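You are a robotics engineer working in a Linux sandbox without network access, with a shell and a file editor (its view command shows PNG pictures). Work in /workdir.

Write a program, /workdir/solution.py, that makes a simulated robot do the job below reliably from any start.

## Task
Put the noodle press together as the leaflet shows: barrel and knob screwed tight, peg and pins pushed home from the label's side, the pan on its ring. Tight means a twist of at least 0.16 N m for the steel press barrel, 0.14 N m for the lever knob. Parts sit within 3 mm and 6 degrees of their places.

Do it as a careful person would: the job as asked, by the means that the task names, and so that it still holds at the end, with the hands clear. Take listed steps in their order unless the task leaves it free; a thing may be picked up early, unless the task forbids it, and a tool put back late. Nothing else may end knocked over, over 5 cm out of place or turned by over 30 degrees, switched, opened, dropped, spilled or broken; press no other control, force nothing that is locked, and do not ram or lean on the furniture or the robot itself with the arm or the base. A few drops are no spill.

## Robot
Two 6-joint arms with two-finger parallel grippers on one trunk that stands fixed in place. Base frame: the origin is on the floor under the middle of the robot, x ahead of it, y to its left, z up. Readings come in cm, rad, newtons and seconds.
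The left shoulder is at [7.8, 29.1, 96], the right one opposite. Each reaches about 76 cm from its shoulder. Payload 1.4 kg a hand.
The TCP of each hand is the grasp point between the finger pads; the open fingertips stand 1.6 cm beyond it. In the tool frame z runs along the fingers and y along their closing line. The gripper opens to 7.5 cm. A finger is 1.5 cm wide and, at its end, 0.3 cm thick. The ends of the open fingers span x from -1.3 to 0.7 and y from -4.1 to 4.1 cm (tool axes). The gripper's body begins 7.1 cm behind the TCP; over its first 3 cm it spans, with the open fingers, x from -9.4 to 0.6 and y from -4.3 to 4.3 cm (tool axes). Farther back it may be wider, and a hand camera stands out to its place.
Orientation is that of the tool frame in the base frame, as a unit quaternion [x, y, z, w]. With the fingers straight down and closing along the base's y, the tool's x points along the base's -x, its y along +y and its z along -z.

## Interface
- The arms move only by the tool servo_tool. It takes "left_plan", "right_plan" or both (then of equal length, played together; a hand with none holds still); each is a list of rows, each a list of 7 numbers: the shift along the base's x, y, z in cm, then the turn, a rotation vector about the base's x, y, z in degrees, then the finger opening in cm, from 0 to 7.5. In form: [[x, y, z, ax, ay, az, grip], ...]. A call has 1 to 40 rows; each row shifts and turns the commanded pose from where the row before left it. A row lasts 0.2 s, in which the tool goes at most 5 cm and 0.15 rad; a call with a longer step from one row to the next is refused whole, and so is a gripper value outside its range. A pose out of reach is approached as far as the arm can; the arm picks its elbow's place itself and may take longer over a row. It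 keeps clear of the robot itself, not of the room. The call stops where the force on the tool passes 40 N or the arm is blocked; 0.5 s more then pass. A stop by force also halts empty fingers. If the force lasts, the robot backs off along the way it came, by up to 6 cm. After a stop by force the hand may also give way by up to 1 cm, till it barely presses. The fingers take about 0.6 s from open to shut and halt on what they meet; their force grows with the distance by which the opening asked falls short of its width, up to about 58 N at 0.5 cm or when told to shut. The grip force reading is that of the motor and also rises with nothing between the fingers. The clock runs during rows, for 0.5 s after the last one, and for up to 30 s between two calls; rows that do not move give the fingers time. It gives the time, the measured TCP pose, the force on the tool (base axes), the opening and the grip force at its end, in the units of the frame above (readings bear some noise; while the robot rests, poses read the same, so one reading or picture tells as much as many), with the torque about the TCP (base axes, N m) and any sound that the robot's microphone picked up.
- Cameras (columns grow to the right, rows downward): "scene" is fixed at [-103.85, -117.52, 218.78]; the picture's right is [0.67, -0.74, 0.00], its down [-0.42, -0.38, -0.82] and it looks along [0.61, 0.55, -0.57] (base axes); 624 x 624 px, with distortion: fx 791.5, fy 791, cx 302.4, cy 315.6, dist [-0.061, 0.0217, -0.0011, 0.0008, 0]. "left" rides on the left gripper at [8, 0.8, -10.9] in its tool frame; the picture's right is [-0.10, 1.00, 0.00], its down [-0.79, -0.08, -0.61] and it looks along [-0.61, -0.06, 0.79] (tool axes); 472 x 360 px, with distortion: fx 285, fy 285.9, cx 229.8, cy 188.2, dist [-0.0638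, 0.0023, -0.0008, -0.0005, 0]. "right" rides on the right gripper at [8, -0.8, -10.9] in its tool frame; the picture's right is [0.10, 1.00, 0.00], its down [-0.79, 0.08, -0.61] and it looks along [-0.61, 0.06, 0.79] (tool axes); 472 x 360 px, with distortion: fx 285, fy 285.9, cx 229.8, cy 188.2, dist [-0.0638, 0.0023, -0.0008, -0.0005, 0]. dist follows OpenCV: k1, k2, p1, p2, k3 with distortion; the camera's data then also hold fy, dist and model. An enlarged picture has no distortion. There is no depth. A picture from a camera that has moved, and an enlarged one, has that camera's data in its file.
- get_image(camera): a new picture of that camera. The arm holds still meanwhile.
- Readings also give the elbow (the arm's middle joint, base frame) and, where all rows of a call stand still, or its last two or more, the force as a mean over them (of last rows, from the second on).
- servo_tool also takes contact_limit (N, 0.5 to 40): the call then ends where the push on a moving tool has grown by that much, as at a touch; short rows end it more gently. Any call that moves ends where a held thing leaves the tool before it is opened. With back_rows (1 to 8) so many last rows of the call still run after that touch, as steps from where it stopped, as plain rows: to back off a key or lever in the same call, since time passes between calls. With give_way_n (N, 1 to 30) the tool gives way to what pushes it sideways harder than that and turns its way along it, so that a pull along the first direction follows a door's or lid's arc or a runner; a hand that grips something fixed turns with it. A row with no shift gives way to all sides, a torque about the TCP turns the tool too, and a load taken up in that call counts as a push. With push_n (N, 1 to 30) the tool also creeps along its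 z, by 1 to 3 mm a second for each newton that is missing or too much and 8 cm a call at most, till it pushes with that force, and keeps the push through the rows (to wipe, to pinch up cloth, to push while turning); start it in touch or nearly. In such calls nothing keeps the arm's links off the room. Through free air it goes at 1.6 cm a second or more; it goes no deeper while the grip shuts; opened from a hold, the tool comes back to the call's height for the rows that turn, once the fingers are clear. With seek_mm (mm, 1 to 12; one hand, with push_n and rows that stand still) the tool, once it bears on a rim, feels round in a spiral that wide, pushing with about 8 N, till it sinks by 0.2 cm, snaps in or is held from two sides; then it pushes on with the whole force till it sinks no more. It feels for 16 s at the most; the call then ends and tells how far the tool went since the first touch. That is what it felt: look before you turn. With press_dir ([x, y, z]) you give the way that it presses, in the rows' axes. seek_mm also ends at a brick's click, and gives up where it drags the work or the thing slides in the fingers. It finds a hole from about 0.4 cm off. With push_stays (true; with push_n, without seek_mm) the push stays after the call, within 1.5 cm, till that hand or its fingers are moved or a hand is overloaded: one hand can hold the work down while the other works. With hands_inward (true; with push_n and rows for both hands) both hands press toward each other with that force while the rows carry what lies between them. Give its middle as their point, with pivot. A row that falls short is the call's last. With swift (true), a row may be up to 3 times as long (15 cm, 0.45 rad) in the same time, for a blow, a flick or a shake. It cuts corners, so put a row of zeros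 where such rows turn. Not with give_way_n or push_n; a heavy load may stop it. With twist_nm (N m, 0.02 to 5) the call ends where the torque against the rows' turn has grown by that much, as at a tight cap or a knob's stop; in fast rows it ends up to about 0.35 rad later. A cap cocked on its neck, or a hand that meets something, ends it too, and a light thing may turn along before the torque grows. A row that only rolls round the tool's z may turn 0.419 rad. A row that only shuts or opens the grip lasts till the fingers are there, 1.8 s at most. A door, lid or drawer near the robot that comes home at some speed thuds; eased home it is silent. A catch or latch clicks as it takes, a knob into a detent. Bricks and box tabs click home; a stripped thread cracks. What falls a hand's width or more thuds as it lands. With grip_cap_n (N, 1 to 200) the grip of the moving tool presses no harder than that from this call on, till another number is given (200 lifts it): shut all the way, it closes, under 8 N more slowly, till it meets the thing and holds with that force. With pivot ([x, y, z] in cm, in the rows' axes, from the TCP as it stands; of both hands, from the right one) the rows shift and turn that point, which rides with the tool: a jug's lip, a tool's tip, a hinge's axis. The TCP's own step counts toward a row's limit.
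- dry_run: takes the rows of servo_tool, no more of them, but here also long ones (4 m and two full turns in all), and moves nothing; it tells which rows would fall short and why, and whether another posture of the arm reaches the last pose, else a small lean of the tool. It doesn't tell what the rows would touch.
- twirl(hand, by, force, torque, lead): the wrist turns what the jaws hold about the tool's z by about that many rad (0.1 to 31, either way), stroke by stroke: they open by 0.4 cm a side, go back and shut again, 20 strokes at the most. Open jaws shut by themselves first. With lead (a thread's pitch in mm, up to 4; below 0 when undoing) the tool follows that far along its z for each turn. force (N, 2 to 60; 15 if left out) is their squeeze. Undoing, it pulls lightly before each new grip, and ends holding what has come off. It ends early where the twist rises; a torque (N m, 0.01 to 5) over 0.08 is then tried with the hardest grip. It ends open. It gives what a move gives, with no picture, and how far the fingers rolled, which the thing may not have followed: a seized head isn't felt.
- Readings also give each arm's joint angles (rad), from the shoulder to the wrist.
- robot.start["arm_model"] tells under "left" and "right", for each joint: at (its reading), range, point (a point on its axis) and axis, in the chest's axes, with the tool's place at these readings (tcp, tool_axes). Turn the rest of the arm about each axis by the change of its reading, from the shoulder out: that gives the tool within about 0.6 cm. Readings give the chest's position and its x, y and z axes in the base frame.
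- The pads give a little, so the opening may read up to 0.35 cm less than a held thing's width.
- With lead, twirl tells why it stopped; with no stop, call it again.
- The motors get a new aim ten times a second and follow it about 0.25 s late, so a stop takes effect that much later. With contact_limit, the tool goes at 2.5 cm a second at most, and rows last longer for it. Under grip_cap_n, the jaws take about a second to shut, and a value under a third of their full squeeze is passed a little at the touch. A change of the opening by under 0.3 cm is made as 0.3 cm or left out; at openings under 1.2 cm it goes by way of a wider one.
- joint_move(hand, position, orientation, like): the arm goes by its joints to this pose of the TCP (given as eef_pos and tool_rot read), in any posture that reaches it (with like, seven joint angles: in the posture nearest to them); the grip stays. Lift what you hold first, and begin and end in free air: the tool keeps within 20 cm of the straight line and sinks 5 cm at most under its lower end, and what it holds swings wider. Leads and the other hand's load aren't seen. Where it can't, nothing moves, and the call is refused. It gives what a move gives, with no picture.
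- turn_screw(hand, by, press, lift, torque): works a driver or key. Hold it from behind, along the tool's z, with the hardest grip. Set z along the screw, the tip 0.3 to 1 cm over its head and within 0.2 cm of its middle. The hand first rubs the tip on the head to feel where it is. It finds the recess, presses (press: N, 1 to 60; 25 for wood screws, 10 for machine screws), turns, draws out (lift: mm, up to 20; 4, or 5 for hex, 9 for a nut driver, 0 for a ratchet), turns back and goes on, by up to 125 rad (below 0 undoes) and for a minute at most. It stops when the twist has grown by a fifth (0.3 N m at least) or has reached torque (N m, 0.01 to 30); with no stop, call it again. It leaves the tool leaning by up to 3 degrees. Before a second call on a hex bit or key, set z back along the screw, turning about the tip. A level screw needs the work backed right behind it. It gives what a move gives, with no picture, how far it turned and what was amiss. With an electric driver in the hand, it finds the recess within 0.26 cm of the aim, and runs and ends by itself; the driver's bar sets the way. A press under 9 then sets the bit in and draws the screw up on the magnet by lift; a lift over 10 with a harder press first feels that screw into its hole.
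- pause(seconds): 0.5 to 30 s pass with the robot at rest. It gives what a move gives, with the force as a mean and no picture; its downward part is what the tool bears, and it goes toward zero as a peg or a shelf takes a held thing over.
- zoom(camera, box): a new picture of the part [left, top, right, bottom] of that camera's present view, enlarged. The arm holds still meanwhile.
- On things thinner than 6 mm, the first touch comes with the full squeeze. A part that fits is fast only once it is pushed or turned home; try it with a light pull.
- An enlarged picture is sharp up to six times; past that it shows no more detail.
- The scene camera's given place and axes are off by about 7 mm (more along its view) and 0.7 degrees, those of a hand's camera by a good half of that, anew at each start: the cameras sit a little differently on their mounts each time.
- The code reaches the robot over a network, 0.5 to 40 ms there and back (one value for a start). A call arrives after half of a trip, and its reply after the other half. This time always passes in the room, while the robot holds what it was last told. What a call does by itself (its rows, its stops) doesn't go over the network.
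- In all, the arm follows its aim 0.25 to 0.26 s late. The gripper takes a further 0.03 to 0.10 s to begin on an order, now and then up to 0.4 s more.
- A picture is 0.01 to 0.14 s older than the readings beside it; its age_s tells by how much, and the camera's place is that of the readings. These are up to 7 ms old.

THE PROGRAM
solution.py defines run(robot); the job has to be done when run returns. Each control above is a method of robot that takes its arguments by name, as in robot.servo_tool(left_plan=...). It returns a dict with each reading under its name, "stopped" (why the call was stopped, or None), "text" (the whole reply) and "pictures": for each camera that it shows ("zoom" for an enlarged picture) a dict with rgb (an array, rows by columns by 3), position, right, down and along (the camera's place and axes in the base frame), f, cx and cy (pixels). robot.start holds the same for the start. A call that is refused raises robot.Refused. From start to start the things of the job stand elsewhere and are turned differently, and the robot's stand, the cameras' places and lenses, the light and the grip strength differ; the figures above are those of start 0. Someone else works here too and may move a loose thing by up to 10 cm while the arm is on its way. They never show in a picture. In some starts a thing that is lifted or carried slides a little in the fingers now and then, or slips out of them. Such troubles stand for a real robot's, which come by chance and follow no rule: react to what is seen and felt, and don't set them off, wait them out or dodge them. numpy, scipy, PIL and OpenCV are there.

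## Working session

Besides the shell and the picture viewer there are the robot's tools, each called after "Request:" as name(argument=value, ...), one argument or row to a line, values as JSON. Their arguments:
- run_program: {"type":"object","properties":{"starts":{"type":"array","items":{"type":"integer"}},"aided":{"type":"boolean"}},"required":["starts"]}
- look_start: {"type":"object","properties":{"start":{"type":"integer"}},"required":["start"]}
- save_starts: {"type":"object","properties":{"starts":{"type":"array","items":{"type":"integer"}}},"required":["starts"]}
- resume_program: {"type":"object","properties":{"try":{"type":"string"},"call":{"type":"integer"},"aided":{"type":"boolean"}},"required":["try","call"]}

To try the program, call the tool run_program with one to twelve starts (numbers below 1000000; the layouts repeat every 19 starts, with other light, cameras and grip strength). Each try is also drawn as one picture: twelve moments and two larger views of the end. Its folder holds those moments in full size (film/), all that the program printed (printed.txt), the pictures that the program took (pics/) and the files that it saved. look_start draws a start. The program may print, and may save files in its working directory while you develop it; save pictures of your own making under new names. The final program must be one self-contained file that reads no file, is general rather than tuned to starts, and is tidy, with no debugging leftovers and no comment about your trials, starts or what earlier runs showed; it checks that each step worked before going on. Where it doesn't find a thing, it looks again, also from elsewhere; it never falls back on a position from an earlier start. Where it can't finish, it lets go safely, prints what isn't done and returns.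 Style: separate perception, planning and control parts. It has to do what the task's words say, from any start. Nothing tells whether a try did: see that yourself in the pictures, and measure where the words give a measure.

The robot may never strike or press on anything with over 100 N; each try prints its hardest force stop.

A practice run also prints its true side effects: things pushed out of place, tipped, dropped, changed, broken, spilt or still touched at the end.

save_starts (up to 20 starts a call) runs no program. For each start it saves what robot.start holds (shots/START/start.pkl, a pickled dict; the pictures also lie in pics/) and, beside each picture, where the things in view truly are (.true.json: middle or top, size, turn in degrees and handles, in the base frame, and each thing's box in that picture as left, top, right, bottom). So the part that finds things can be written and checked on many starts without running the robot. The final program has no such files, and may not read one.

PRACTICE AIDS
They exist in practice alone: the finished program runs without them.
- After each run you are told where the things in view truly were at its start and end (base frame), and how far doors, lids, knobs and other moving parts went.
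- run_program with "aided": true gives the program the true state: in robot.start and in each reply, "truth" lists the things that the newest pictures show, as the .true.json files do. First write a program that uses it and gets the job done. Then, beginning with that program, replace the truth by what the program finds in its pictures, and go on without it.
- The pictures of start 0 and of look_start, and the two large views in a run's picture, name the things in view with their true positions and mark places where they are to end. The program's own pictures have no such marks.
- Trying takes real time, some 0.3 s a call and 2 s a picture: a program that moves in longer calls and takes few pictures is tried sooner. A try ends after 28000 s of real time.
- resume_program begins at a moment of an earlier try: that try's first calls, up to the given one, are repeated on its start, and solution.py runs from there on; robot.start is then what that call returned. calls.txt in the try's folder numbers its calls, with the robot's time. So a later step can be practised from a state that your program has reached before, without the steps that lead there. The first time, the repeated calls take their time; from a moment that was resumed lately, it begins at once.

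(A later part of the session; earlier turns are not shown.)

```bash
cd /workdir && cat src/c1_vision.py
```

```text
# ======================================================================================
# Perception 1: fitting the models' edges to pictures
# ======================================================================================

class Unknown:
    """A vector that the pictures are to tell, with a normal prior around zero."""

    def __init__(self, spread):
        self.spread = np.array(spread, float)
        self.value = np.zeros(len(self.spread))


def spread6(shifts, turns):
    """Spreads of a pose from cm and degrees, each a number or one per axis."""
    return np.r_[np.broadcast_to(shifts, 3), np.broadcast_to(turns, 3) * DEG]


class Calibration:
    """What lies between an arm's readings and the true poses of its tool and camera."""

    PLAY = np.array([0.16, 0.07, 0.02, 0.03, 0.07, 0.07]) * DEG

    def __init__(self, hand):
        self.hand = hand
        self.offsets = Unknown(np.array([1.2, 1.5, 1.5, 2.5, 2.5, 2.5]) * DEG)
        self.footing = Unknown(spread6((0.9, 0.4, 0.5), (0.4, 0.8, 0.05)))
        self.mount = Unknown(spread6(0.35, 0.3))

    def base(self):
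        at = frame(origin=arm_base(self.hand))
        return at @ twist(self.footing.value) @ inv(at)

    def forward(self, q):
        return self.base() @ forward(self.hand, q)

    def inverse(self, tools):
        return inverse(self.hand, inv(self.base()) @ tools)

    def balls(self, q, riding):
        centres, radii = arm_balls(self.hand, q, riding)
        return apply(self.base(), centres), radii

    def true_joints(self, read, strain=0.0):
        return read + self.offsets.value + joint_sag(self.hand, read) - self.PLAY * strain

    def read_joints(self, true, strain=0.0):
        return 2 * true - self.true_joints(true, strain)


class Stance:
    """An arm as it stands at one moment."""

    def __init__(self, calibration, read, strain, width):
        self.calibration, self.hand, self.width = calibration, calibration.hand, width
        self.bent = calibration.true_joints(read, strain) - calibration.offsets.value
        self.slack = Unknown(spread6(0.05, 0.1))
        self.unknowns = [calibration.offsets, calibration.footing, self.slack]

    def joints(self):
        return self.bent + self.calibration.offsets.value

    def pose(self):
        return self.calibration.forward(self.joints()) @ twist(self.slack.value)

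    def balls(self):
        return self.calibration.balls(self.joints(), hand_balls(self.width))


class Body:
    """A thing of the job. It stands in the room or rides on a carrier: the stand or a hand."""

    def __init__(self, kind, pivot, spread, rest=None):
        self.kind, self.shape = kind, SHAPES[kind]
        self.put(pivot, spread, rest)

    def put(self, pivot, spread, rest=None, carrier=None):
        """Believe it at carrier * pivot * rest, give or take the spread about the pivot."""
        self.carrier, self.pivot, self.error = carrier, pivot, Unknown(spread)
        self.rest = np.eye(4) if rest is None else rest

    def loosen(self, spread):
        self.put(self.pivot @ twist(self.error.value), spread, self.rest, self.carrier)

    def local(self):
        return self.pivot @ twist(self.error.value) @ self.rest

    def chain(self, picture=None):
        """The carriers, a hand taken as it stood when the picture was made."""
        if self.carrier is None:
            return []
        if isinstance(self.carrier, Body):
            return [self.carrier]
        return [picture.stances[self.carrier.hand] if picture else self.carrier.stance]

    def pose(self, picture=None):
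        chain = self.chain(picture)
        return chain[0].pose() @ self.local() if chain else self.local()

    @property
    def unknowns(self):
        return [self.error]

    def middle(self):
        return apply(self.pose(), self.shape.middle)


def camera_pose(data):
    u, _, v = np.linalg.svd(np.array([data["right"], data["down"], data["along"]], float).T)
    return frame(u @ v, data["position"])


# Paints: the hue in degrees, its spread, and the least depth of colour.
HUES = {"green": (-135, 20, 0.08), "yellow": (-82, 17, 0.13), "brown": (-55, 11, 0.15), "red": (-20, 19, 0.15)}


class Picture:
    """A pinhole picture, with the arms' stances at its moment."""

    def __init__(self, data, camera, stances, mount, tool_read=None):
        self.camera, self.stances, self.mount = camera, stances, mount
        self.focal = np.array([data["f"], data.get("fy") or data["f"]], float)
        self.centre = np.array([data["cx"], data["cy"]], float) + PIXEL_SHIFT
        self.rgb = np.ascontiguousarray(data["rgb"][..., :3])
        if data.get("dist") is not None:
            self.rgb = cv2.undistort(self.rgb, self.intrinsics(), np.array(data["dist"], float))
        self.size = np.array(self.rgb.shape[1::-1])
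        self.given = camera_pose(data)
        self.stance = stances.get(camera)
        self.unknowns = [mount]
        if self.stance:
            self.given = inv(tool_read) @ self.given
            self.unknowns += self.stance.unknowns
            self.gripper = gripper_shape(self.stance.width)
        self._tones = self._paints = None

    def intrinsics(self):
        return np.array([[self.focal[0], 0, self.centre[0]], [0, self.focal[1], self.centre[1]], [0, 0, 1]])

    def pose(self):
        mounted = self.given @ twist(self.mount.value)
        return self.stance.pose() @ mounted if self.stance else mounted

    def view_of(self, body):
        return inv(self.pose()) @ body.pose(self)

    def project(self, points):
        return points[..., :2] / np.maximum(points[..., 2:], 1e-3) * self.focal + self.centre

    def tones(self):
        """Brightness and two colour differences; colour counts more, as shadows leave it alone."""
        if self._tones is None:
            mix = np.array([[0.33, 0.34, 0.33], [1.1, -1.1, 0], [-0.35, -0.35, 0.7]], np.float32)
            self._tones = cv2.GaussianBlur(cv2.transform(self.rgb.astype(np.float32), mix), (0, 0), 0.8)
        return self._tones

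    def paints(self):
        """How much each pixel looks like each paint, judged against the bench's green."""
        if self._paints is None:
            logs = np.log(cv2.GaussianBlur(self.rgb.astype(np.float32), (0, 0), 0.9) + 8)
            chroma, light = logs[..., ::2] - logs[..., 1:2], logs.mean(-1)
            greenish = (chroma[..., 0] < -0.09) & (chroma[..., 1] < -0.02) & (light > 3.9)
            bench = np.median(chroma[greenish], 0) if greenish.sum() > 3000 else np.float32([-0.21, -0.21])
            a, b = np.moveaxis(chroma - bench - 0.21, -1, 0)
            hue, depth = np.arctan2(b, a) / np.float32(DEG), np.hypot(a, b)
            paints = {name: np.clip((depth - least) / 0.07, 0, 1) * np.exp(-0.5 * (wrap(hue - mean, 360) / spread) ** 4)
                      for name, (mean, spread, least) in HUES.items()}
            paints["grey"] = np.clip((0.17 - depth) / 0.07, 0, 1)
            usual = cv2.blur(paints["green"] * light, (61, 61)) / (cv2.blur(paints["green"], (61, 61)) + 1e-4)
            odd = np.clip((np.abs(light - usual) - 0.12) / 0.4, 0, 1)
            paints["steel"] = np.maximum(np.minimum(paints["green"] + paints["grey"], 1) * odd, 0.7 * paints["grey"])
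            self._paints = {name: (255 * np.clip(p, 0, 1)).astype(np.uint8) for name, p in paints.items()}
        return self._paints

    def silhouette(self, shape, view, grow=0):
        mask = np.zeros(self.rgb.shape[:2], np.uint8)
        for hull in shape.hulls:
            seen = apply(view, hull)
            if seen[:, 2].max() > 2:
                seen[:, 2] = np.maximum(seen[:, 2], 1.0)
                cv2.fillConvexPoly(mask, cv2.convexHull(np.round(self.project(seen)).astype(np.int32)), 1)
        return cv2.dilate(mask, np.ones((2 * grow + 1,) * 2, np.uint8)) > 0

    def open_view(self, bodies, grow=2):
        """The pixels that show neither the robot nor any of the given bodies."""
        back = inv(self.pose())
        covered = self.silhouette(self.gripper, back @ self.stance.pose(), 5).astype(np.uint8)
        for centres, radii in [s.balls() for s in self.stances.values() if s is not self.stance]:
            for centre, radius in zip(apply(back, centres), radii):
                if centre[2] > max(radius, 0.5 * norm(centre[:2])):
                    size = 1.25 * (radius + 0.3) * self.focal[0] * norm(centre) / centre[2] ** 2
                    cv2.circle(covered, tuple(int(v) for v in self.project(centre)), int(size), 1, -1)
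        for body in bodies:
            covered |= self.silhouette(body.shape, self.view_of(body), grow)
        return covered == 0

    def contrast(self, pixels, normals, reach):
        """Along each normal, from -reach to reach: where the edges are and how strong, 0 to 1."""
        steps = np.arange(-reach - 2, reach + 3)
        line = pixels[:, None] + steps[:, None] * normals[:, None]
        profile = 0
        for aside in (-2, 0, 2):
            at = (line + aside * normals[:, None, ::-1] * (-1, 1)).astype(np.float32)
            profile = profile + cv2.remap(self.tones(), at, None, cv2.INTER_LINEAR, borderMode=cv2.BORDER_REPLICATE) / 3
        slope = norm(profile[:, 2:] - profile[:, :-2]) / 2
        before, here, after = slope[:, :-2], slope[:, 1:-1], slope[:, 2:]
        peak = (here > before) & (here >= after)
        places = steps[2:-2] + np.where(peak, 0.5 * (before - after) / np.minimum(before - 2 * here + after, -1e-6), 0)
        strength = np.maximum(here / (profile[:, 2:-2, 0] + 50) - 0.008, 0) * peak
        return places, strength / (strength + 0.025)

    def blocked(self, points, bodies):
        """Which points (camera frame) the robot or the given bodies hide."""
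        pose = self.pose()
        solids = [(b.shape, b.pose(self)) for b in bodies]
        if self.stance:
            solids.append((self.gripper, self.stance.pose()))
        balls = [s.balls() for hand, s in self.stances.items() if hand != self.camera]
        return hidden_from(pose[:3, 3], apply(pose, points), solids, balls)


def hidden_from(eye, points, solids, balls):
    """Which points lie behind posed shapes or behind sets of balls."""
    hidden = np.zeros(len(points), bool)
    ranges = norm(points - eye)
    rays = (points - eye) / ranges[:, None]
    for shape, pose in solids:
        middle = apply(pose, shape.middle) - eye
        near = ~hidden & (middle @ middle - (rays @ middle) ** 2 < (shape.radius + 0.2) ** 2)
        if near.any():
            back = inv(pose)
            hidden[near] = shape.hides(apply(back, eye), apply(back, points[near]), 0.06)
    for centres, radii in balls:
        ahead = rays @ (centres - eye).T
        along = np.clip(ahead, 0, ranges[:, None])
        hidden |= (((centres - eye) ** 2).sum(1) - 2 * along * ahead + along ** 2 < (1.15 * radii + 0.1) ** 2).any(1)
    return hidden


PIXEL_SHIFT = 0.0


def outline(picture, shape, view, others, most=350):
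    """Evenly spread edge points of a shape that are in view: model points and image normals."""
    eye = inv(view)[:3, 3]
    points, tangents = shape.edges(eye)
    seen = apply(view, points)
    pixels = picture.project(seen)
    along = picture.project(seen + Shape.STEP * tangents @ view[:3, :3].T) - pixels
    share = norm(along) / 3 * ((seen[:, 2] > 2) & (pixels > 5).all(1) & (pixels < picture.size - 6).all(1))
    share *= min(1.0, 2 * most / max(np.minimum(share, 1).sum(), 1))
    keep = np.flatnonzero(np.arange(len(points)) * 0.6180339887 % 1 < share)
    keep = keep[~shape.hides(eye, points[keep], -0.03)]
    keep = keep[~picture.blocked(seen[keep], others)]
    return points[keep], along[keep][:, ::-1] * (1, -1) / norm(along[keep])[:, None]


def edge_gradients(picture, view, points, normals):
    """Places of points along their normals, and how a twist of the body changes them."""
    seen = apply(view, points)
    pull = normals * picture.focal / seen[:, 2:]
    pull = np.c_[pull, -(pull * seen[:, :2]).sum(1) / seen[:, 2]] @ view[:3, :3]
    return (picture.project(seen) * normals).sum(1), np.c_[pull, np.cross(points, pull)]


def search_edges(strength, effect):
    """Cross-entropy search for the standard-normal error that lays most points on edges."""
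    _, sizes, axes = np.linalg.svd(effect, full_matrices=False)
    sizes = sizes / np.sqrt(len(effect))
    axes = axes[sizes > 0.6]
    if not len(axes):
        return np.zeros(effect.shape[1])
    effect = (effect @ axes.T).astype(np.float32)
    reach, rows = strength.shape[1] // 2, np.arange(len(effect))[:, None]
    random = np.random.default_rng(0)
    tries, scale = random.normal(size=(3000, len(axes))) * 1.3, np.full(len(axes), 0.6)
    for blur in np.geomspace(max(sizes[0] / 6, 1.0), 0.8, 5):
        field = np.zeros_like(strength, np.float32)
        for k in range(-int(2.5 * blur), int(2.5 * blur) + 1):
            np.maximum(field, np.roll(strength, k, 1) * np.exp(-0.5 * (k / blur) ** 2), out=field)
        field[:, [0, -1]] = field.mean()
        places = np.clip((effect @ tries.T.astype(np.float32) + reach + 0.5).astype(int), 0, 2 * reach)
        score = field[rows, places].mean(0) - 0.004 * (tries ** 2).sum(1)
        best = tries[np.argsort(-score)[:25]]
        scale = np.minimum(0.75 * scale, 1.5 * blur / sizes[:len(axes)])
        tries = np.vstack([best, np.repeat(best, 36, 0) + random.normal(size=(900, len(axes))) * scale])
    return best[0] @ axes


class Match:
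    """The edges of one body in one picture, found within a covariance of its expected view."""

    def __init__(self, picture, body, covariance, others):
        self.picture, self.body = picture, body
        self.quality, self.count = 0.0, 0
        expected = picture.view_of(body)
        root = np.linalg.cholesky(covariance + np.diag(spread6(0.02, 0.1) ** 2))
        error = np.zeros(6)
        for stage, width in enumerate((None, 2.5, 1.2)):
            view = expected @ twist(root @ error)
            if stage < 2:
                points, normals = outline(picture, body.shape, view, others, 150 if stage == 0 else 350)
            if len(points) < 12:
                return
            places, effect = edge_gradients(picture, view, points, normals)
            effect = effect @ root
            reach = int(np.clip(3 * norm(effect).mean() + 4, 6, 110)) if stage == 0 else 7
            offsets, strength = picture.contrast(picture.project(apply(view, points)), normals, reach)
            if stage == 0:
                error = search_edges(strength, effect)
                continue
            step, rows = np.zeros(6), np.arange(len(points))
            for tolerance in (width, 0.75 * width, 0.6 * width):
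                fit = strength * np.exp(-0.5 * ((offsets - (effect @ step)[:, None]) / tolerance) ** 2)
                pick = fit.argmax(1)
                weights, found = fit[rows, pick], offsets[rows, pick]
                step = np.linalg.solve(effect.T @ (effect * weights[:, None]) + np.eye(6),
                                       effect.T @ (weights * found) - error)
            error = error + step
        self.view, self.count = expected @ twist(root @ error), len(points)
        self.points, self.normals, self.places = points, normals, places + found
        self.weights = strength[rows, pick] * (np.abs(found - effect @ step) < 2.5)
        self.quality = self.agreement(self.view)

    def agreement(self, view=None):
        """The share of the edges in view that the picture bears out, 0 to 1."""
        view = self.picture.view_of(self.body) if view is None else view
        misses = self.places - edge_gradients(self.picture, view, self.points, self.normals)[0]
        return float((self.weights * np.exp(-0.5 * (misses / 1.3) ** 2)).mean())


class Adjustment:
    """Least squares over some unknowns, from any number of matches."""

    def __init__(self, unknowns):
        self.unknowns = list(dict.fromkeys(unknowns))
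        ends = np.cumsum([len(u.value) for u in self.unknowns])
        self.starts = {u: end - len(u.value) for u, end in zip(self.unknowns, ends)}
        self.prior = np.concatenate([u.spread for u in self.unknowns]) ** -2.0
        self.covariance = np.diag(1 / self.prior)

    def effect(self, picture, body):
        """The body's view, the columns that bear on it, and their effect as twists of the body."""
        view = picture.view_of(body)
        back, columns, twists = inv(view), [], []
        involved = picture.unknowns + body.unknowns + [u for c in body.chain(picture) for u in c.unknowns]
        for unknown in dict.fromkeys(involved):
            for i in range(len(unknown.value) if unknown in self.starts else 0):
                unknown.value[i] += 1e-5
                d = (back @ picture.view_of(body)) * 1e5
                unknown.value[i] -= 1e-5
                columns.append(self.starts[unknown] + i)
                twists.append([d[0, 3], d[1, 3], d[2, 3], d[2, 1], d[0, 2], d[1, 0]])
        return view, np.array(columns, int), np.array(twists).reshape(-1, 6).T

    def match(self, picture, body, bodies, inflate=1.0):
        _, columns, effect = self.effect(picture, body)
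        covariance = effect @ self.covariance[np.ix_(columns, columns)] @ effect.T
        return Match(picture, body, covariance * inflate ** 2, [b for b in bodies if b is not body])

    def solve(self, matches, tolerances=(20, 6, 2.5, 1.2, 1.0), rounds=2):
        for _ in range(rounds):
            terms = []
            for m in matches:
                view, columns, effect = self.effect(m.picture, m.body)
                places, gradients = edge_gradients(m.picture, view, m.points, m.normals)
                terms.append((columns, gradients @ effect, m.places - places, m.weights * min(1.0, 100 / m.count)))
            values = np.concatenate([u.value for u in self.unknowns])
            step = np.zeros(len(values))
            for tolerance in tolerances:
                information, pull = np.diag(self.prior), -self.prior * values
                for columns, gradients, misses, weights in terms:
                    weights = weights / (1 + ((misses - gradients @ step[columns]) / tolerance) ** 2) ** 1.5
                    information[np.ix_(columns, columns)] += gradients.T @ (gradients * weights[:, None])
                    pull[columns] += gradients.T @ (weights * misses)
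                step = np.linalg.solve(information, pull)
            for unknown, start in self.starts.items():
                unknown.value += step[start:start + len(unknown.value)]
            tolerances = tolerances[-3:]
        self.covariance = np.linalg.inv(information)


def fit(pictures, targets, bodies, also=(), rounds=2):
    """Fit the targets' poses to the pictures; gives each target's (quality, number of edge points)."""
    adjustment = Adjustment([b.error for b in targets] + list(also))
    matches = []
    for body, picture in itertools.product(targets, pictures):
        match = adjustment.match(picture, body, bodies, 1.5 if matches else 1.0)
        if match.quality > 0.25:
            matches.append(match)
            adjustment.solve(matches, rounds=1)
    for _ in range(rounds - 1):
        matches = [adjustment.match(p, b, bodies, 3.0) for p in pictures for b in targets]
        matches = [m for m in matches if m.count]
        adjustment.solve([m for m in matches if m.quality > 0.2])
    result = {}
    for body in targets:
        own = [m for m in matches if m.body is body]
        count = sum(m.count for m in own)
        result[body] = (sum(m.agreement() * m.count for m in own) / max(count, 1), count)
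    return result
```

```bash
cd /workdir && cat src/c2_finder.py src/d_room.py
```

```text
# ======================================================================================
# Perception 2: finding things anywhere on the bench by their colour and outline
# ======================================================================================

CELL, CORNER, CELLS = 0.5, np.array([12.0, -64.0]), np.array([176, 312])
PAINTS = {"stand": ["brown"], "upright": ["brown"], "head": ["red"], "knob": ["red"], "barrel": ["steel"],
          "leaflet": ["grey"], "pin": ["red", "steel"], "pan": ["yellow", "steel"]}

# The directions in a part that can point down when it lies still, the usual one first.
DOWNS = {
    "die": [-Z, Z, Y],
    "barrel": [-Z, Z, (1, 0, 0.055)],
    "plunger": [-Z, X, Y, X + Y, X - Y, Z],
    "upright": [-Z, Y, X],
    "lever": [-Z, Y, -Y, (0.1, 0, 1), (-0.01, 0, 1)],
    "head": [-Z, X, Y],
    "knob": [-Z, X, (1, 0, -0.39), Z],
    "pan": [-Z, Z],
    "pin": [(0, 0.079, -1), -Y],
    "peg": [(0, 0.05, -1), -Y],
}
GROOVES = [turn(Z, angle) @ shift(x, -2.5, 1.6) for x in (-5, 0, 5) for angle in (0, np.pi)]
PERIODS = {"die": 60, "barrel": 1, "knob": 1, "plunger": 180, "upright": 180, "head": 180, "rest": 180, "block": 180,
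           "stand": 180}


def rest_poses(kind):
    """The poses in which a thing lies on a top at z = 0."""
    poses = []
    for down in np.array(DOWNS.get(kind, [-Z]), float):
        axis = np.cross(down, -Z)
        pose = turn(axis / norm(axis) if norm(axis) else X, np.arccos(-down[2] / norm(down)))
        lowest = apply(pose, np.vstack(SHAPES[kind].hulls))[:, 2].min()
        poses.append(shift(0, 0, -lowest * (down[2] > -1 or down[1] != 0)) @ pose)
    return poses


def on_top(shift_spread, turn_spread, lean=0.1):
    """Spread of a thing that lies on the bench, about a level pivot."""
    return spread6((shift_spread, shift_spread, 0.02 + lean / 10), (lean, lean, turn_spread))


def stand_on_bench(body, pose, spread):
    pivot = shift(*apply(pose, body.shape.middle)[:2], BENCH)
    body.put(pivot, spread, inv(pivot) @ pose)


def colour_agreement(picture, body, others):
    """The shares of a body's visible silhouette that have its paint and the bench's, and its pixels."""
    mask = picture.silhouette(body.shape, picture.view_of(body))
    if mask.any():
        eye = picture.pose()[:3, 3]
        mask &= picture.open_view([b for b in others if b is not body and
                                   norm(b.middle() - eye) - b.shape.radius < norm(body.middle() - eye)], 0)
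    paints, count = picture.paints(), mask.sum()
    own = sum(paints[p][mask].sum() for p in set(PAINTS.get(body.kind, ["yellow"])))
    bare = np.maximum(paints["green"][mask] - 2.0 * paints["steel"][mask], 0).sum()
    return own / 255 / max(count, 1), bare / 255 / max(count, 1), count


class Finder:
    """Searches a set of pictures for things that the known bodies do not account for."""

    def __init__(self, pictures, known, allowed=True):
        self.pictures, self.known, self.allowed = pictures, list(known), allowed
        self.open = [p.open_view(known) for p in pictures]
        for picture, mask in zip(pictures, self.open):
            v, u = np.indices(mask.shape)
            rays = np.dstack([(np.dstack([u, v]) - picture.centre) / picture.focal, np.ones(mask.shape)])
            mask &= rays @ picture.pose()[2, :3] < -0.3 * norm(rays)

    def accept(self, body):
        self.known.append(body)
        for picture, mask in zip(self.pictures, self.open):
            mask &= ~picture.silhouette(body.shape, picture.view_of(body), 2)

    def votes(self, paints, heights):
        """For cells at some heights over the bench: the share of views with each paint, and their number."""
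        sums = np.zeros((len(heights), *CELLS, 4), np.float32)
        for picture, mask in zip(self.pictures, self.open):
            layers = np.dstack([picture.paints()[p] for p in (paints * 3)[:3]] + [np.full(mask.shape, 255, np.uint8)])
            layers *= mask[..., None]
            camera = picture.intrinsics() @ inv(picture.pose())[:3]
            for total, height in zip(sums, heights):
                cells = np.array([[0, CELL, CORNER[0]], [CELL, 0, CORNER[1]], [0, 0, BENCH + height], [0, 0, 1]])
                total += cv2.warpPerspective(layers, camera @ cells, tuple(int(n) for n in CELLS[::-1]),
                                             flags=cv2.INTER_LINEAR | cv2.WARP_INVERSE_MAP)
        views = sums[..., 3] / 255
        return {p: sums[..., i] / 255 / (views + 0.3) for i, p in enumerate(paints)}, views

    def bench(self):
        """The cells of the bench's top."""
        shares, views = self.votes(["green"], [0.0])
        green = ((shares["green"][0] > 0.45) & (views[0] > 0.9)).astype(np.uint8)
        _, labels, stats, _ = cv2.connectedComponentsWithStats(cv2.morphologyEx(green, cv2.MORPH_OPEN, np.ones((5, 5))))
        large = 1 + np.flatnonzero(stats[1:, cv2.CC_STAT_AREA] > 0.15 * stats[1:, cv2.CC_STAT_AREA].max(initial=0))
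        cells = cv2.findNonZero(np.isin(labels, large).astype(np.uint8))
        return green > 0 if cells is None else cv2.fillConvexPoly(green * 0, cv2.convexHull(cells), 1) > 0

    def candidates(self, kind, rest, count):
        """The poses, of a thing that lies in a given way, which the colours speak for most."""
        shape, random = SHAPES[kind], np.random.default_rng(0)
        rest = shift(*-apply(rest, shape.middle)[:2], 0) @ rest
        corners = apply(rest, np.vstack(shape.hulls))
        low, high = corners.min(0) - (2, 2, 0), corners.max(0) + (2, 2, 0)
        large = kind in ("stand", "leaflet")
        high[2], samples = (1.0, 200) if large else (high[2], 70)
        step = 0.5 if high[2] - low[2] < 3 else 1.0
        heights = np.arange(low[2] + step / 2 + 0.1, high[2], step)
        points = random.uniform(low, high, (8000, 3))
        level = random.integers(len(heights), size=len(points))
        points[:, 2] = heights[level]
        local = apply(inv(rest), points)
        depths = np.array([(local @ p[:, :3].T + p[:, 3]).max(-1) for p in shape.planes])
        paints = list(dict.fromkeys(PAINTS.get(kind, ["yellow"])))
        shares, _ = self.votes(paints + ["green"], heights)
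        groups = [(np.flatnonzero((depths[i::len(paints)] < -0.08).any(0))[:samples],
                   1.5 * shares[p] if p == "steel" else shares[p] - 1.2 * shares["green"], 1 / (1 + i))
                  for i, p in enumerate(paints)]
        shell = np.flatnonzero(np.abs(depths.min(0) - 1.3) < 0.6)[:samples]
        groups.append((shell, 0.5 * shares["green"] - shares[paints[0]], 0.4 + 0.4 * len(paints)))
        cells = np.argwhere((cv2.dilate(groups[0][1].max(0), np.ones((13, 13) if kind == "pin" else (5, 5))) > 0.3) & self.allowed)
        cells = cells[(cells % (2 if large else 1) == 0).all(1)]
        period = PERIODS.get(kind, 360) if abs(rest[2, 2]) > 0.9 else 360
        yaws = np.linspace(0, period * DEG, int(period * DEG * min(shape.radius, 12) / 0.7) + 1, endpoint=False)
        if kind == "leaflet":
            yaws = yaws[np.sin(yaws) < -0.8]
        scores = np.zeros((len(yaws), len(cells)), np.float32)
        for chosen, field, weight in groups:
            field = np.pad(field, ((0, 0), (60, 60), (60, 60)))
            starts, strides = (cells + 60) @ (field.shape[2], 1), np.array([field.shape[2], 1])
            for score, yaw in zip(scores, yaws):
                offsets = np.round(apply(turn(Z, yaw), points[chosen])[:, :2] / CELL).astype(int) @ strides
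                score += weight * field.ravel()[starts + (offsets + level[chosen] * field[0].size)[:, None]].mean(0)
        found = []
        least = max(0.05, 0.6 * scores.max(initial=0) - 0.05)
        while len(found) < count and scores.max(initial=0) > least:
            k, i = np.unravel_index(scores.argmax(), scores.shape)
            found.append((float(scores[k, i]), on_bench(*(CORNER + CELL * cells[i]), yaws[k]) @ rest))
            alike = np.abs(wrap(yaws - yaws[k], period * DEG)) < 0.6
            scores[np.ix_(alike, norm(cells - cells[i]) * CELL < 1.5 + shape.radius / 4)] = 0
        return found

    def best_pictures(self, body, count):
        sizes = [(p.silhouette(body.shape, p.view_of(body)) & mask).sum() for p, mask in zip(self.pictures, self.open)]
        return [self.pictures[i] for i in np.argsort(sizes)[::-1][:count] if sizes[i] > 60]

    def find(self, kind, rests, count=4, lean=0.1):
        """The best-fitting body of a kind, or None, and how well it fits."""
        candidates = [(colour + 0.6 * (rest is rests[0]), pose) for rest in rests
                      for colour, pose in self.candidates(kind, rest, count if rest is rests[0] else 2)]
        if kind in ("pin", "peg"):
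            candidates += [(1.2, b.pose() @ groove) for b in self.known if b.kind == "rest" for groove in GROOVES]
        if kind == "die":
            candidates = [(colour, pose @ turn(Z, a * DEG)) for colour, pose in candidates for a in (0, 20, 40)]
        if kind == "stand":
            candidates = [(colour, pose @ end) for colour, pose in candidates for end in turns(Z, 2)]
        best, best_score = None, 0.0
        for colour, pose in candidates:
            body = Body(kind, np.eye(4), np.ones(6))
            angle = 10 if kind == "die" else np.clip(40 / body.shape.radius, 3, 8)
            stand_on_bench(body, pose, on_top(0.5 + body.shape.radius / 25, angle, lean))
            pictures = self.best_pictures(body, 5)
            quality, edges = fit(pictures, [body], self.known)[body]
            shares = np.array([colour_agreement(p, body, self.known) for p in pictures]).reshape(-1, 3)
            paint, green = shares[:, 2] @ shares[:, :2] / max(shares[:, 2].sum(), 1)
            score = quality + 0.4 * (paint - green) + 0.2 * colour
            if quality > 0.4 and edges > 30 and paint > 0.3 and score > best_score:
                best, best_score = body, score
        return best, best_score


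HELD_SPREAD = spread6((0.3, 0.06, 0.35), (0.8, 3.5, 0.8))


def fit_held(pictures, body, bodies):
    """Fit a part in the fingers, which may have slid down or drooped; gives the fit's quality."""
    body.loosen(HELD_SPREAD)
    tool, held = body.carrier.tool(), body.pivot @ body.rest
    down = -tool[2, :3] * (1, 0, 1)
    droop = np.sign(np.cross(apply(held, body.shape.middle), down)[1])
    tries = []
    for slide, angle in [(0, 0)] + [(d, 0) for d in (0.8, 1.6, 2.4, 3.2)] + list(itertools.product((0, 0.8), (10, 20, 32))):
        body.put(np.eye(4), HELD_SPREAD, turn(Y, droop * angle * DEG) @ moved(held, slide * down), body.carrier)
        quality, count = fit(pictures, [body], bodies)[body]
        tries.append((quality * count / (count + 15) + 0.04 * (not tries), quality, body.local()))
    _, quality, best = max(tries, key=lambda t: t[0])
    body.put(np.eye(4), HELD_SPREAD, best, body.carrier)
    return quality


def rough_stands(pictures):
    """Poses of the stand by its colour alone, which needs no calibration, and each one end for end."""
    return [pose @ end for _, pose in Finder(pictures, []).candidates("stand", np.eye(4), 2) for end in turns(Z, 2)]


def adjust(pictures, bodies, inflate=2.0):
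    """Fit bodies, arms and cameras to the pictures; gives the matches, picture by picture."""
    adjustment = Adjustment([b.error for b in bodies] + [u for p in pictures for u in p.unknowns])
    matches = []
    for picture in pictures:
        match = adjustment.match(picture, bodies[0], bodies, 1.5 if matches else 1.0)
        if match.quality > 0.45:
            matches.append(match)
            adjustment.solve(matches, rounds=1)
    for widen in (3.0, 2.0):
        matches = [adjustment.match(p, b, bodies, widen) for p in pictures for b in bodies]
        adjustment.solve([m for m in matches if m.quality > 0.45])
    return matches


def calibrate(pictures, guesses):
    """Calibrate the arms and cameras on pictures of the stand; gives the stand and each picture's agreement."""
    unknowns, tries = [u for p in pictures for u in p.unknowns], []
    for first, guess in itertools.product((0, 2), guesses):
        for unknown in unknowns:
            unknown.value = 0 * unknown.value
        stand = Body("stand", guess, on_top(2.0, 6.0))
        matches = adjust(pictures[first:] + pictures[:first], [stand])
        agreement = np.array([m.agreement() if m.count else 0.0 for m in matches])
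        tries.append((agreement.mean(), stand, agreement, [u.value for u in unknowns]))
        if agreement.min() > 0.48 and agreement.mean() > 0.62:
            break
    _, stand, agreement, values = max(tries, key=lambda t: t[0])
    for unknown, value in zip(unknowns, values):
        unknown.value = value
    return stand, agreement


# ======================================================================================
# Perception 3: what is believed about the bench
# ======================================================================================

FIXTURES = ("leaflet", "block", "rest")
INVENTORY = ("leaflet", "pan", "lever", "block", "rest", "upright", "upright", "plunger", "head", "die", "knob",
             "peg", "pin", "pin", "barrel")

# The space that things may fill as long as their places are not known.
UNSEEN = (Shape().box(0, 100, -100, 100, 60, 95.5, edges=False).box(64, 100, -100, 100, 60, 103, edges=False)
          .box(74, 100, -100, 100, 60, 180, edges=False))
WALL = Shape().box(0, 30, -120, 120, 60, 200, edges=False)
REACH_AREA = np.array([(x, y) for x in np.arange(15, 80, 2.5) for y in np.arange(-60, 86, 2.5)])


class Room:
    """The things whose places are known, and the kinds of those that are missing."""

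    def __init__(self):
        self.bodies, self.seated, self.stand = [], {}, None
        self.missing, self.last_seen = list(INVENTORY), []
        self.obstacles, self.top = [], True
        self.bench = self.off_bench = np.zeros((0, 2))

    def loose(self):
        return [b for b in self.bodies if b.carrier is None and b is not self.stand and b.kind not in FIXTURES]

    def solids(self, but=()):
        """Shapes, poses and extra berths of all that stands still."""
        found = list(self.obstacles)
        for body in self.bodies:
            if body not in but and (body.carrier is None or body.carrier is self.stand):
                free = body.carrier is None and body is not self.stand
                found.append((body.shape, body.pose(), free * (0.6 if body.kind == "upright" else 0.2)))
        return found

    def map_bench(self, top):
        """Take over the cells of the bench's top; a wall may stand behind its far edge."""
        cells = np.argwhere(np.ones(CELLS, bool)[::3, ::3]) * 3
        inside, rim = (cv2.morphologyEx(top.astype(np.uint8), op, np.ones((7, 7)))[tuple(cells.T)] > 0
                       for op in (cv2.MORPH_ERODE, cv2.MORPH_GRADIENT))
        self.top, self.bench, self.off_bench = top, CORNER + CELL * cells[inside], CORNER + CELL * cells[rim]
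        self.obstacles = [(WALL, shift(self.bench[:, 0].max(), 0, 0), 0.0)]

    def lose(self, body):
        self.last_seen.append(body.middle())
        self.missing.append(body.kind)
        if body is not self.stand:
            self.bodies.remove(body)

    def check(self, pictures):
        """Give up the belief in things on the bench whose places show the bare bench."""
        for body in [b for b in self.bodies if b.carrier is None and b.kind not in self.missing]:
            shares = np.array([colour_agreement(p, body, self.bodies) for p in pictures])
            if shares[:, 2].sum() > 150 and shares[:, 2] @ (shares[:, 1] - shares[:, 0]) > 0.15 * shares[:, 2].sum():
                stand_on_bench(body, body.pose(), on_top(0.5, 3))
                if fit([p for p, share in zip(pictures, shares) if share[2] > 30], [body], self.bodies)[body][0] < 0.42:
                    self.lose(body)

    def seek(self, pictures, upset):
        """Look for the missing things in the pictures; upset things may lie on any side."""
        if "stand" in self.missing:
            others = [b for b in self.bodies if b.carrier is None and b is not self.stand]
            found, _ = Finder(pictures, others, self.top).find("stand", [np.eye(4)], 3)
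            if found is None:
                return
            stand_on_bench(self.stand, found.pose(), on_top(0.3, 2))
            self.missing.remove("stand")
        finder = Finder(pictures, self.bodies, self.top)
        for kind in sorted(self.missing, key=INVENTORY.index):
            found, _ = finder.find(kind, rest_poses(kind)[:None if upset else 1], lean=2.0 if upset else 0.1)
            if found is not None:
                finder.accept(found)
                self.bodies.append(found)
                self.missing.remove(kind)
        if not self.missing:
            self.last_seen = []
```

```bash
cd /workdir && sed -n 1,300p src/e_plan.py
```

```text
# ======================================================================================
# Planning 1: clearance and paths
# ======================================================================================

TRUNK = (Shape().box(-12, 17, -46, 46, 76, 86, edges=False).box(-8, 5, -6, 6, 60, 150, edges=False)
         .box(0, 12.5, 24, 36, 85, 97, edges=False).box(0, 12.5, -36, -24, 85, 97, edges=False)
         .box(-9, 12, -13, 13, 142, 162, edges=False))
FINE, FREE = 0.1, 2.0
ROOM = 0.07


class Stuck(Exception):
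    """A step that did not work out."""


class Halted(Stuck):
    """A move that the robot ended early."""


class Space:
    """The clearance of one arm, and of what it carries, from everything else."""

    def __init__(self, arm, solids, other, width, load=None):
        self.hand, self.calibration, self.other = arm.hand, arm.calibration, other
        self.solids = [(shape, inv(pose), apply(pose, shape.middle), pad) for shape, pose, pad in solids]
        self.riding = hand_balls(width)
        self.riding[-len(HAND_BALLS):, 3] += 0.4
        self.outer = len(self.riding) - 2
        if load is not None:
            self.riding = np.vstack([self.riding, np.c_[load, np.zeros(len(load))]])

    def joints(self, tools):
        return self.calibration.inverse(tools)

    def room(self, q):
        return joint_room(q - self.calibration.offsets.value)

    def gaps(self, q, bench=True):
        """The least gap for each set of joint angles; gaps over 4 cm count as 4."""
        flat = np.reshape(q, (-1, 6))
        gaps = [self._gaps(flat[i:i + 400], bench) for i in range(0, len(flat), 400)]
        return np.concatenate(gaps + [np.zeros(0)]).reshape(np.shape(q)[:-1])

    def _gaps(self, q, bench):
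        centres, radii = self.calibration.balls(q, self.riding)
        riders = len(self.riding)
        own = norm(centres[:, self.outer:riders, None] - centres[:, None, riders + 3:]) - radii[riders + 3:]
        least = np.minimum((own - radii[self.outer:riders, None]).min((1, 2)) + 1.0, 4.0)
        centres, radii = centres[:, :-3], radii[:-3] + 0.8 * (np.arange(len(radii) - 3) >= riders)
        gaps = centres[..., 2] - radii - BENCH if bench else np.full(centres.shape[:2], 4.0)
        squares = (centres ** 2).sum(-1)
        for shape, back, middle, pad in self.solids:
            near = squares - 2 * centres @ middle + middle @ middle < (shape.radius + radii + pad + 4) ** 2
            if near.any():
                found = shape.distance(apply(back, centres[near])) - radii[np.nonzero(near)[1]] - pad
                gaps[near] = np.minimum(gaps[near], found)
        if self.other is not None:
            balls, sizes = self.other
            apart = np.sqrt(np.maximum(squares[..., None] - 2 * centres @ balls.T + (balls ** 2).sum(1), 0))
            gaps = np.minimum(gaps, (apart - sizes).min(-1) - radii - 0.6)
        return np.minimum(gaps.min(1), least)


def straight(a, b, step=0.035):
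    return np.linspace(a, b, 2 + int(np.abs(b - a).max() / step))


def find_path(space, start, goal, margin=FREE, tries=500):
    """Corner points of a free path in joint space: two trees grow till they meet."""
    ends = np.array([start, goal])
    end_gaps, end_room = space.gaps(ends) - 0.15, np.minimum(space.room(ends), 0.03) - 1e-6

    def free_part(a, b):
        q = straight(a, b)
        away = np.abs(q[:, None] - ends).max(-1)
        need = np.minimum((end_gaps + 7 * np.maximum(away - 0.04, 0)).min(1), margin)
        bad = (space.gaps(q) < need) | (space.room(q) < end_room.min())
        return q[:bad.argmax()] if bad.any() else q

    def is_free(a, b):
        return len(free_part(a, b)) == len(straight(a, b))

    if not end_gaps[1] > -0.5:
        raise Stuck("no room for the %s arm" % space.hand)
    if is_free(start, goal):
        return [start, goal]
    random = np.random.default_rng(1)
    trees = [[[start]], [[goal]]]
    for tree, end in zip(trees, ends):
        tool = space.calibration.forward(end)
        for way in (Z, -tool[:3, 2], (Z - tool[:3, 2]) / 2):
            branch = [end]
            for q in space.joints(np.array([moved(tool, d * way) for d in (3, 6, 10, 14, 18)])):
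                if np.isnan(q).any() or not is_free(branch[-1], q):
                    break
                branch = branch + [q]
                tree.append(branch)
    for i in range(tries):
        near, far = (tree[random.integers(len(tree))][-1] for tree in trees[::1 - 2 * (i % 2)])
        target = near + random.uniform(-0.2, 0.6) * (far - near)
        target = target + (0, -0.2, -0.1, 0.1, 0, 0) + random.normal(size=6) * (0.08 + 0.08 * (i // 2 % 7))
        target = np.clip(target, JOINT_LOW + 0.15, JOINT_HIGH - 0.15)
        for tree in trees[::1 - 2 * (i % 2)]:
            branch = min(tree, key=lambda b: norm(b[-1] - target))
            part = free_part(branch[-1], target)
            if len(part) < 3:
                break
            target = part[-1]
            tree.append(branch + [target])
        if norm(trees[0][-1][-1] - trees[1][-1][-1]) < 1e-9:
            path = trees[0][-1] + trees[1][-1][-2::-1]
            for _ in range(2):
                dense = [start] + [q for a, b in zip(path, path[1:]) for q in np.linspace(a, b, 4)[1:]]
                path, at = [start], 0
                while at < len(dense) - 1:
                    at = next((k for k in range(len(dense) - 1, at + 1, -1) if is_free(dense[at], dense[k])), at + 1)
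                    path.append(dense[at])
            return path
    raise Stuck("no free path for the %s arm" % space.hand)


def backed(tools, distance):
    return moved(tools, -distance * tools[..., :3, 2])


def way_costs(space, ways, bench=True, leeway=0.0):
    """Costs of ways (n x k tool poses); infinite where one is out of reach or not clear."""
    q = space.joints(ways)
    room = space.room(q).min(1) + 0.15 * leeway
    good = (room > ROOM) & (np.abs(np.diff(np.nan_to_num(q), axis=1)).max((1, 2), initial=0) < 0.9)
    costs = np.full(len(ways), np.inf)
    gaps = space.gaps(q[good], False).min(1, initial=4.0) + leeway
    if bench:
        lowest = (hand_balls(2.0)[:, :3] @ ways[good][..., 2, :3, None])[..., 0] - hand_balls(2.0)[:, 3]
        sides = np.abs(ways[good][..., 2, 1:2]) * (space.riding[0, 1] - hand_balls(2.0)[0, 1])
        gaps[((lowest - sides).min(2) + ways[good][..., 2, 3]).min(1, initial=np.inf) < BENCH + FINE] = 0
    costs[good] = np.where(gaps > FINE, 0.5 / (np.maximum(gaps, 0) + 0.4) + 0.15 / np.minimum(room[good], 0.4), np.inf)
    return costs


# ======================================================================================
# Planning 2: grasps, and the ways of the parts into the press (in the stand's frame)
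# ======================================================================================

def around(count):
    return [np.array([np.cos(a), np.sin(a), 0.0]) for a in np.arange(count) * np.pi / count]


def rim_holds():
    return [(5.05 * side * u + 3.2 * Z, u, 0.3, 9.0, 3.0) for u in around(6) for side in (1, -1)]


# Holds: the point between the pads, the closing line, the width there, how far the fingers
# may reach below that point, and a cost.
HOLDS = {
    "stand": [((-9.5, 0, 17.0), Y, 1.8, 9.0, 0.0), ((-9.72, 0, 17.0), X, 3.55, 9.0, 2.0)],
    "die": [((0, 0, z), u, 4.8, dip, cost) for u in around(6)[1::2] for z, dip, cost in ((1.4, 0.4, 0.5), (0.9, 0.6, 0.0))],
    "barrel": [((0, 0, 3.5), u, 4.58, 9.0, 0.0) for u in around(12)],
    "plunger": [((0, 0, 9.0), Y, 3.5, 9.0, 0.0)] + [((0, 0, z), u, 3.5, 9.0, 0.5) for u in around(8) for z in (4.0, 6.0)],
    "upright": [((0, 0, 16.0), Y, 1.6, 0.9, 0.3), ((0, 0, 14.0), Y, 1.6, 9.0, 0.0), ((0, 0, 10.0), Y, 1.6, 9.0, 0.2),
                ((0, 0, 13.6), X, 4.0, 9.0, 0.3), ((0, 0, 10.0), X, 4.0, 9.0, 0.5)],
    "lever": [((x, 0, 1.4), Y, 1.8, 1.0, cost) for x, cost in ((-1.2, 0.0), (-3.3, 0.2), (-5.0, 0.7), (4.0, 1.0))],
    "head": [((0, 0, 1.0), X, 4.2, 0.7, 0.0)] + [((0, y, 1.0), X, 4.2, 0.7, 0.6) for y in (-2.0, 2.0)],
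    "knob": [((0, 0, 2.4), u, 3.2, 9.0, 0.0) for u in around(12)],
    "pan": [((0, y, 3.3), X, 1.4, 1.0, cost) for y, cost in ((-7.0, 0.0), (-8.5, 0.3), (-10.0, 0.8))] + rim_holds(),
    "pin": [((0, -1.0, 0), X, 1.6, 0.55, 0.0)],
    "peg": [((0, -0.9, 0), X, 1.6, 0.55, 0.0)],
}


class Grasps:
    """All grasps of a kind of part: tool poses in its frame, widths, openings and costs."""

    def __init__(self, kind, down=-Z, step=10):
        found = []
        for (point, closing, width, dip, cost), tilt, side in itertools.product(
                HOLDS[kind], np.arange(-180, 180, step) * DEG, (1, -1)):
            z = turn(closing, tilt)[:3, :3] @ -Z
            axes = np.array([np.cross(side * closing, z), side * closing, z]).T
            low = down @ axes
            if low[2] > -0.1 and abs(low[1]) < 0.2:
                middle, corner = np.array([0, 0, 0.4]), np.array([0.8 * np.clip(3 * low[0], -1, 1), 0, 1.6])
                excess = 0.8 * abs(low[0]) + 1.2 * low[2] - dip
                contact = middle + (corner - middle) * max(excess, 0) / max((corner - middle) @ low, 0.1)
                found.append((frame(axes, point - axes @ contact), width, cost + 0.5 * (1 - low[2])))
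        poses, widths, costs = (np.array(a) for a in zip(*found))
        clear = np.ones(len(poses), bool)
        for width in set(widths):
            balls = hand_balls(width)[-len(HAND_BALLS) if width < 1 else 0:]
            for back in (0, 1.5, 3):
                centres = balls[:, :3] - back * Z
                centres = centres @ np.swapaxes(poses[:, :3, :3], 1, 2) + poses[:, None, :3, 3]
                clear &= (widths != width) | ((SHAPES[kind].distance(centres) - balls[:, 3]).min(1) > -0.2)
        self.poses, self.widths, self.costs = poses[clear], widths[clear], costs[clear]


def opening(width):
    return min(width + 2.2, 7.5)


SYMMETRY = {"die": turns(Z, 6), "barrel": turns(Z, 24), "knob": turns(Z, 24), "plunger": turns(Z, 2),
            "upright": turns(Z, 2), "head": turns(Z, 2), "pin": turns(Y, 12), "peg": turns(Y, 12),
            "lever": turns(Z, 1), "pan": turns(Z, 1)}


class Step:
    """A part's way into the press: it waits at the first pose, hovers, enters, and ends at the last."""

    def __init__(self, name, kind, seat, entry, guides=(), hover=0.45, aside=(0, 0, 0)):
        self.name, self.kind, self.guides, self.hover = name, kind, guides, hover
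        self.seat, self.depth = shift(*seat), norm(entry)
        self.inward = -np.array(entry) / self.depth
        self.tip = np.array(TIPS.get(kind, (0, 0, 0)), float)
        self.way = np.array([moved(self.seat, offset) for offset in
                             (entry - 2.2 * self.inward + aside, entry - hover * self.inward, np.divide(entry, 2), 0.0)])

    def liking(self, grasps, widths):
        """Extra costs of grasps for this step."""
        if self.kind in SCREWED:
            return np.where(grasps[:, 2, 2] < -0.999, 0.0, np.inf)
        return np.where(widths < 1, np.inf, 0.0)


STRADDLE = 1.6
SCREWED = ("barrel", "knob")
TIPS = {"pin": (0, 5.6, 0), "peg": (0, 8.55, 0), "lever": (-12.75, 0, 0)}
UPRIGHTS = ["first upright", "second upright"]
STEPS = [
    Step("die", "die", (4, 0, 10.6), (0, 0, 0.8)),
    Step("barrel", "barrel", (4, 0, 12.3), (0, 0, 0.8), hover=1.0),
    Step("plunger", "plunger", (4, 0, 10.9), (0, 0, 6.4)),
    Step("first upright", "upright", (-9.5, 1.8, 8.4), (0, 0, 3.0), aside=(0, 1.8, -0.7)),
    Step("second upright", "upright", (-9.5, -1.8, 8.4), (0, 0, 3.0), aside=(0, -1.8, -0.7)),
    Step("peg", "peg", (-9.5, -4.0, 9.9), (0, -8.55, 0)),
    Step("lever", "lever", (3.25, 0, 18.4), (0, 0, 7.0), UPRIGHTS),
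    Step("pivot pin", "pin", (-9.5, -2.6, 19.7), (0, -5.6, 0), ["second upright"]),
    Step("fork pin", "pin", (4.0, -1.75, 19.7), (0, -5.6, 0), ["plunger"]),
    Step("head block", "head", (-9.5, 0, 23.4), (0, 0, 2.0), UPRIGHTS),
    Step("knob", "knob", (15.7, 0, 20.0), (0, 0, 1.0), ["lever"], hover=1.0),
    Step("pan", "pan", (4, 0, 1.9), (0, -11.0, 0)),
]


# ======================================================================================
# Planning 3: views, transfers and the moving of the stand
# ======================================================================================

WORK_POSE = np.array([42.0, 24.0, -160 * DEG])
PARKED = np.array([-0.95, 0.0, 1.65, 1.3, 1.57, 0.0])


def bench_ways(tools):
    """Tool poses of a pick from the bench: waiting, nearing, gripping, lifted."""
    return np.stack([backed(tools, 5.5), backed(tools, 2.5), tools, moved(tools, 3.5 * Z)], -3)


def basis(first, hint):
    first = first / norm(first)[:, None]
    second = np.cross(first, hint)
    second /= norm(second)[:, None]
    return np.stack([first, second, np.cross(first, second)], -1)


def footprint_gaps(places, points):
    """Distances from points to the stand's base for rows of (x, y, yaw)."""
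    d = points[None, :, :2] - places[:, None, :2]
    c, s = np.cos(places[:, 2:]), np.sin(places[:, 2:])
    local = np.stack([d[..., 0] * c + d[..., 1] * s, d[..., 1] * c - d[..., 0] * s], -1)
    return norm(np.maximum(np.abs(local) - (15, 7.5), 0))


def place_of(pose):
    return np.r_[pose[:2, 3], yaw_of(pose)]


def bench_poses(places):
    poses = np.tile(np.eye(4), (len(places), 1, 1))
    c, s = np.cos(places[:, 2]), np.sin(places[:, 2])
    poses[:, 0, 0], poses[:, 0, 1], poses[:, 1, 0], poses[:, 1, 1] = c, -s, s, c
    poses[:, :2, 3], poses[:, 2, 3] = places[:, :2], BENCH
    return poses


def sliding_wrenches(poses, points):
    """The forces (N), and torques (N m) about the given points, that slide the stand through its poses."""
    feet = np.array([apply(pose, at_height(oblong(-15, 15, -7.5, 7.5), 0)) for pose in poses])
    forces = 1.0 * unit(np.gradient(feet, axis=0) * (1, 1, 0) + 1e-9)
    return np.hstack([forces.sum(1), np.cross(feet - points[:, None], forces).sum(1) * (0, 0, 0.01)])


class Transfer:
    """Which arm takes a part and how; spot is set where it only goes to another place on the bench."""

    def __init__(self, body, arm, grasp, width, cost, spot=None):
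        self.body, self.arm, self.grasp, self.width, self.cost, self.spot = body, arm, grasp, width, cost, spot


class Planner:
```

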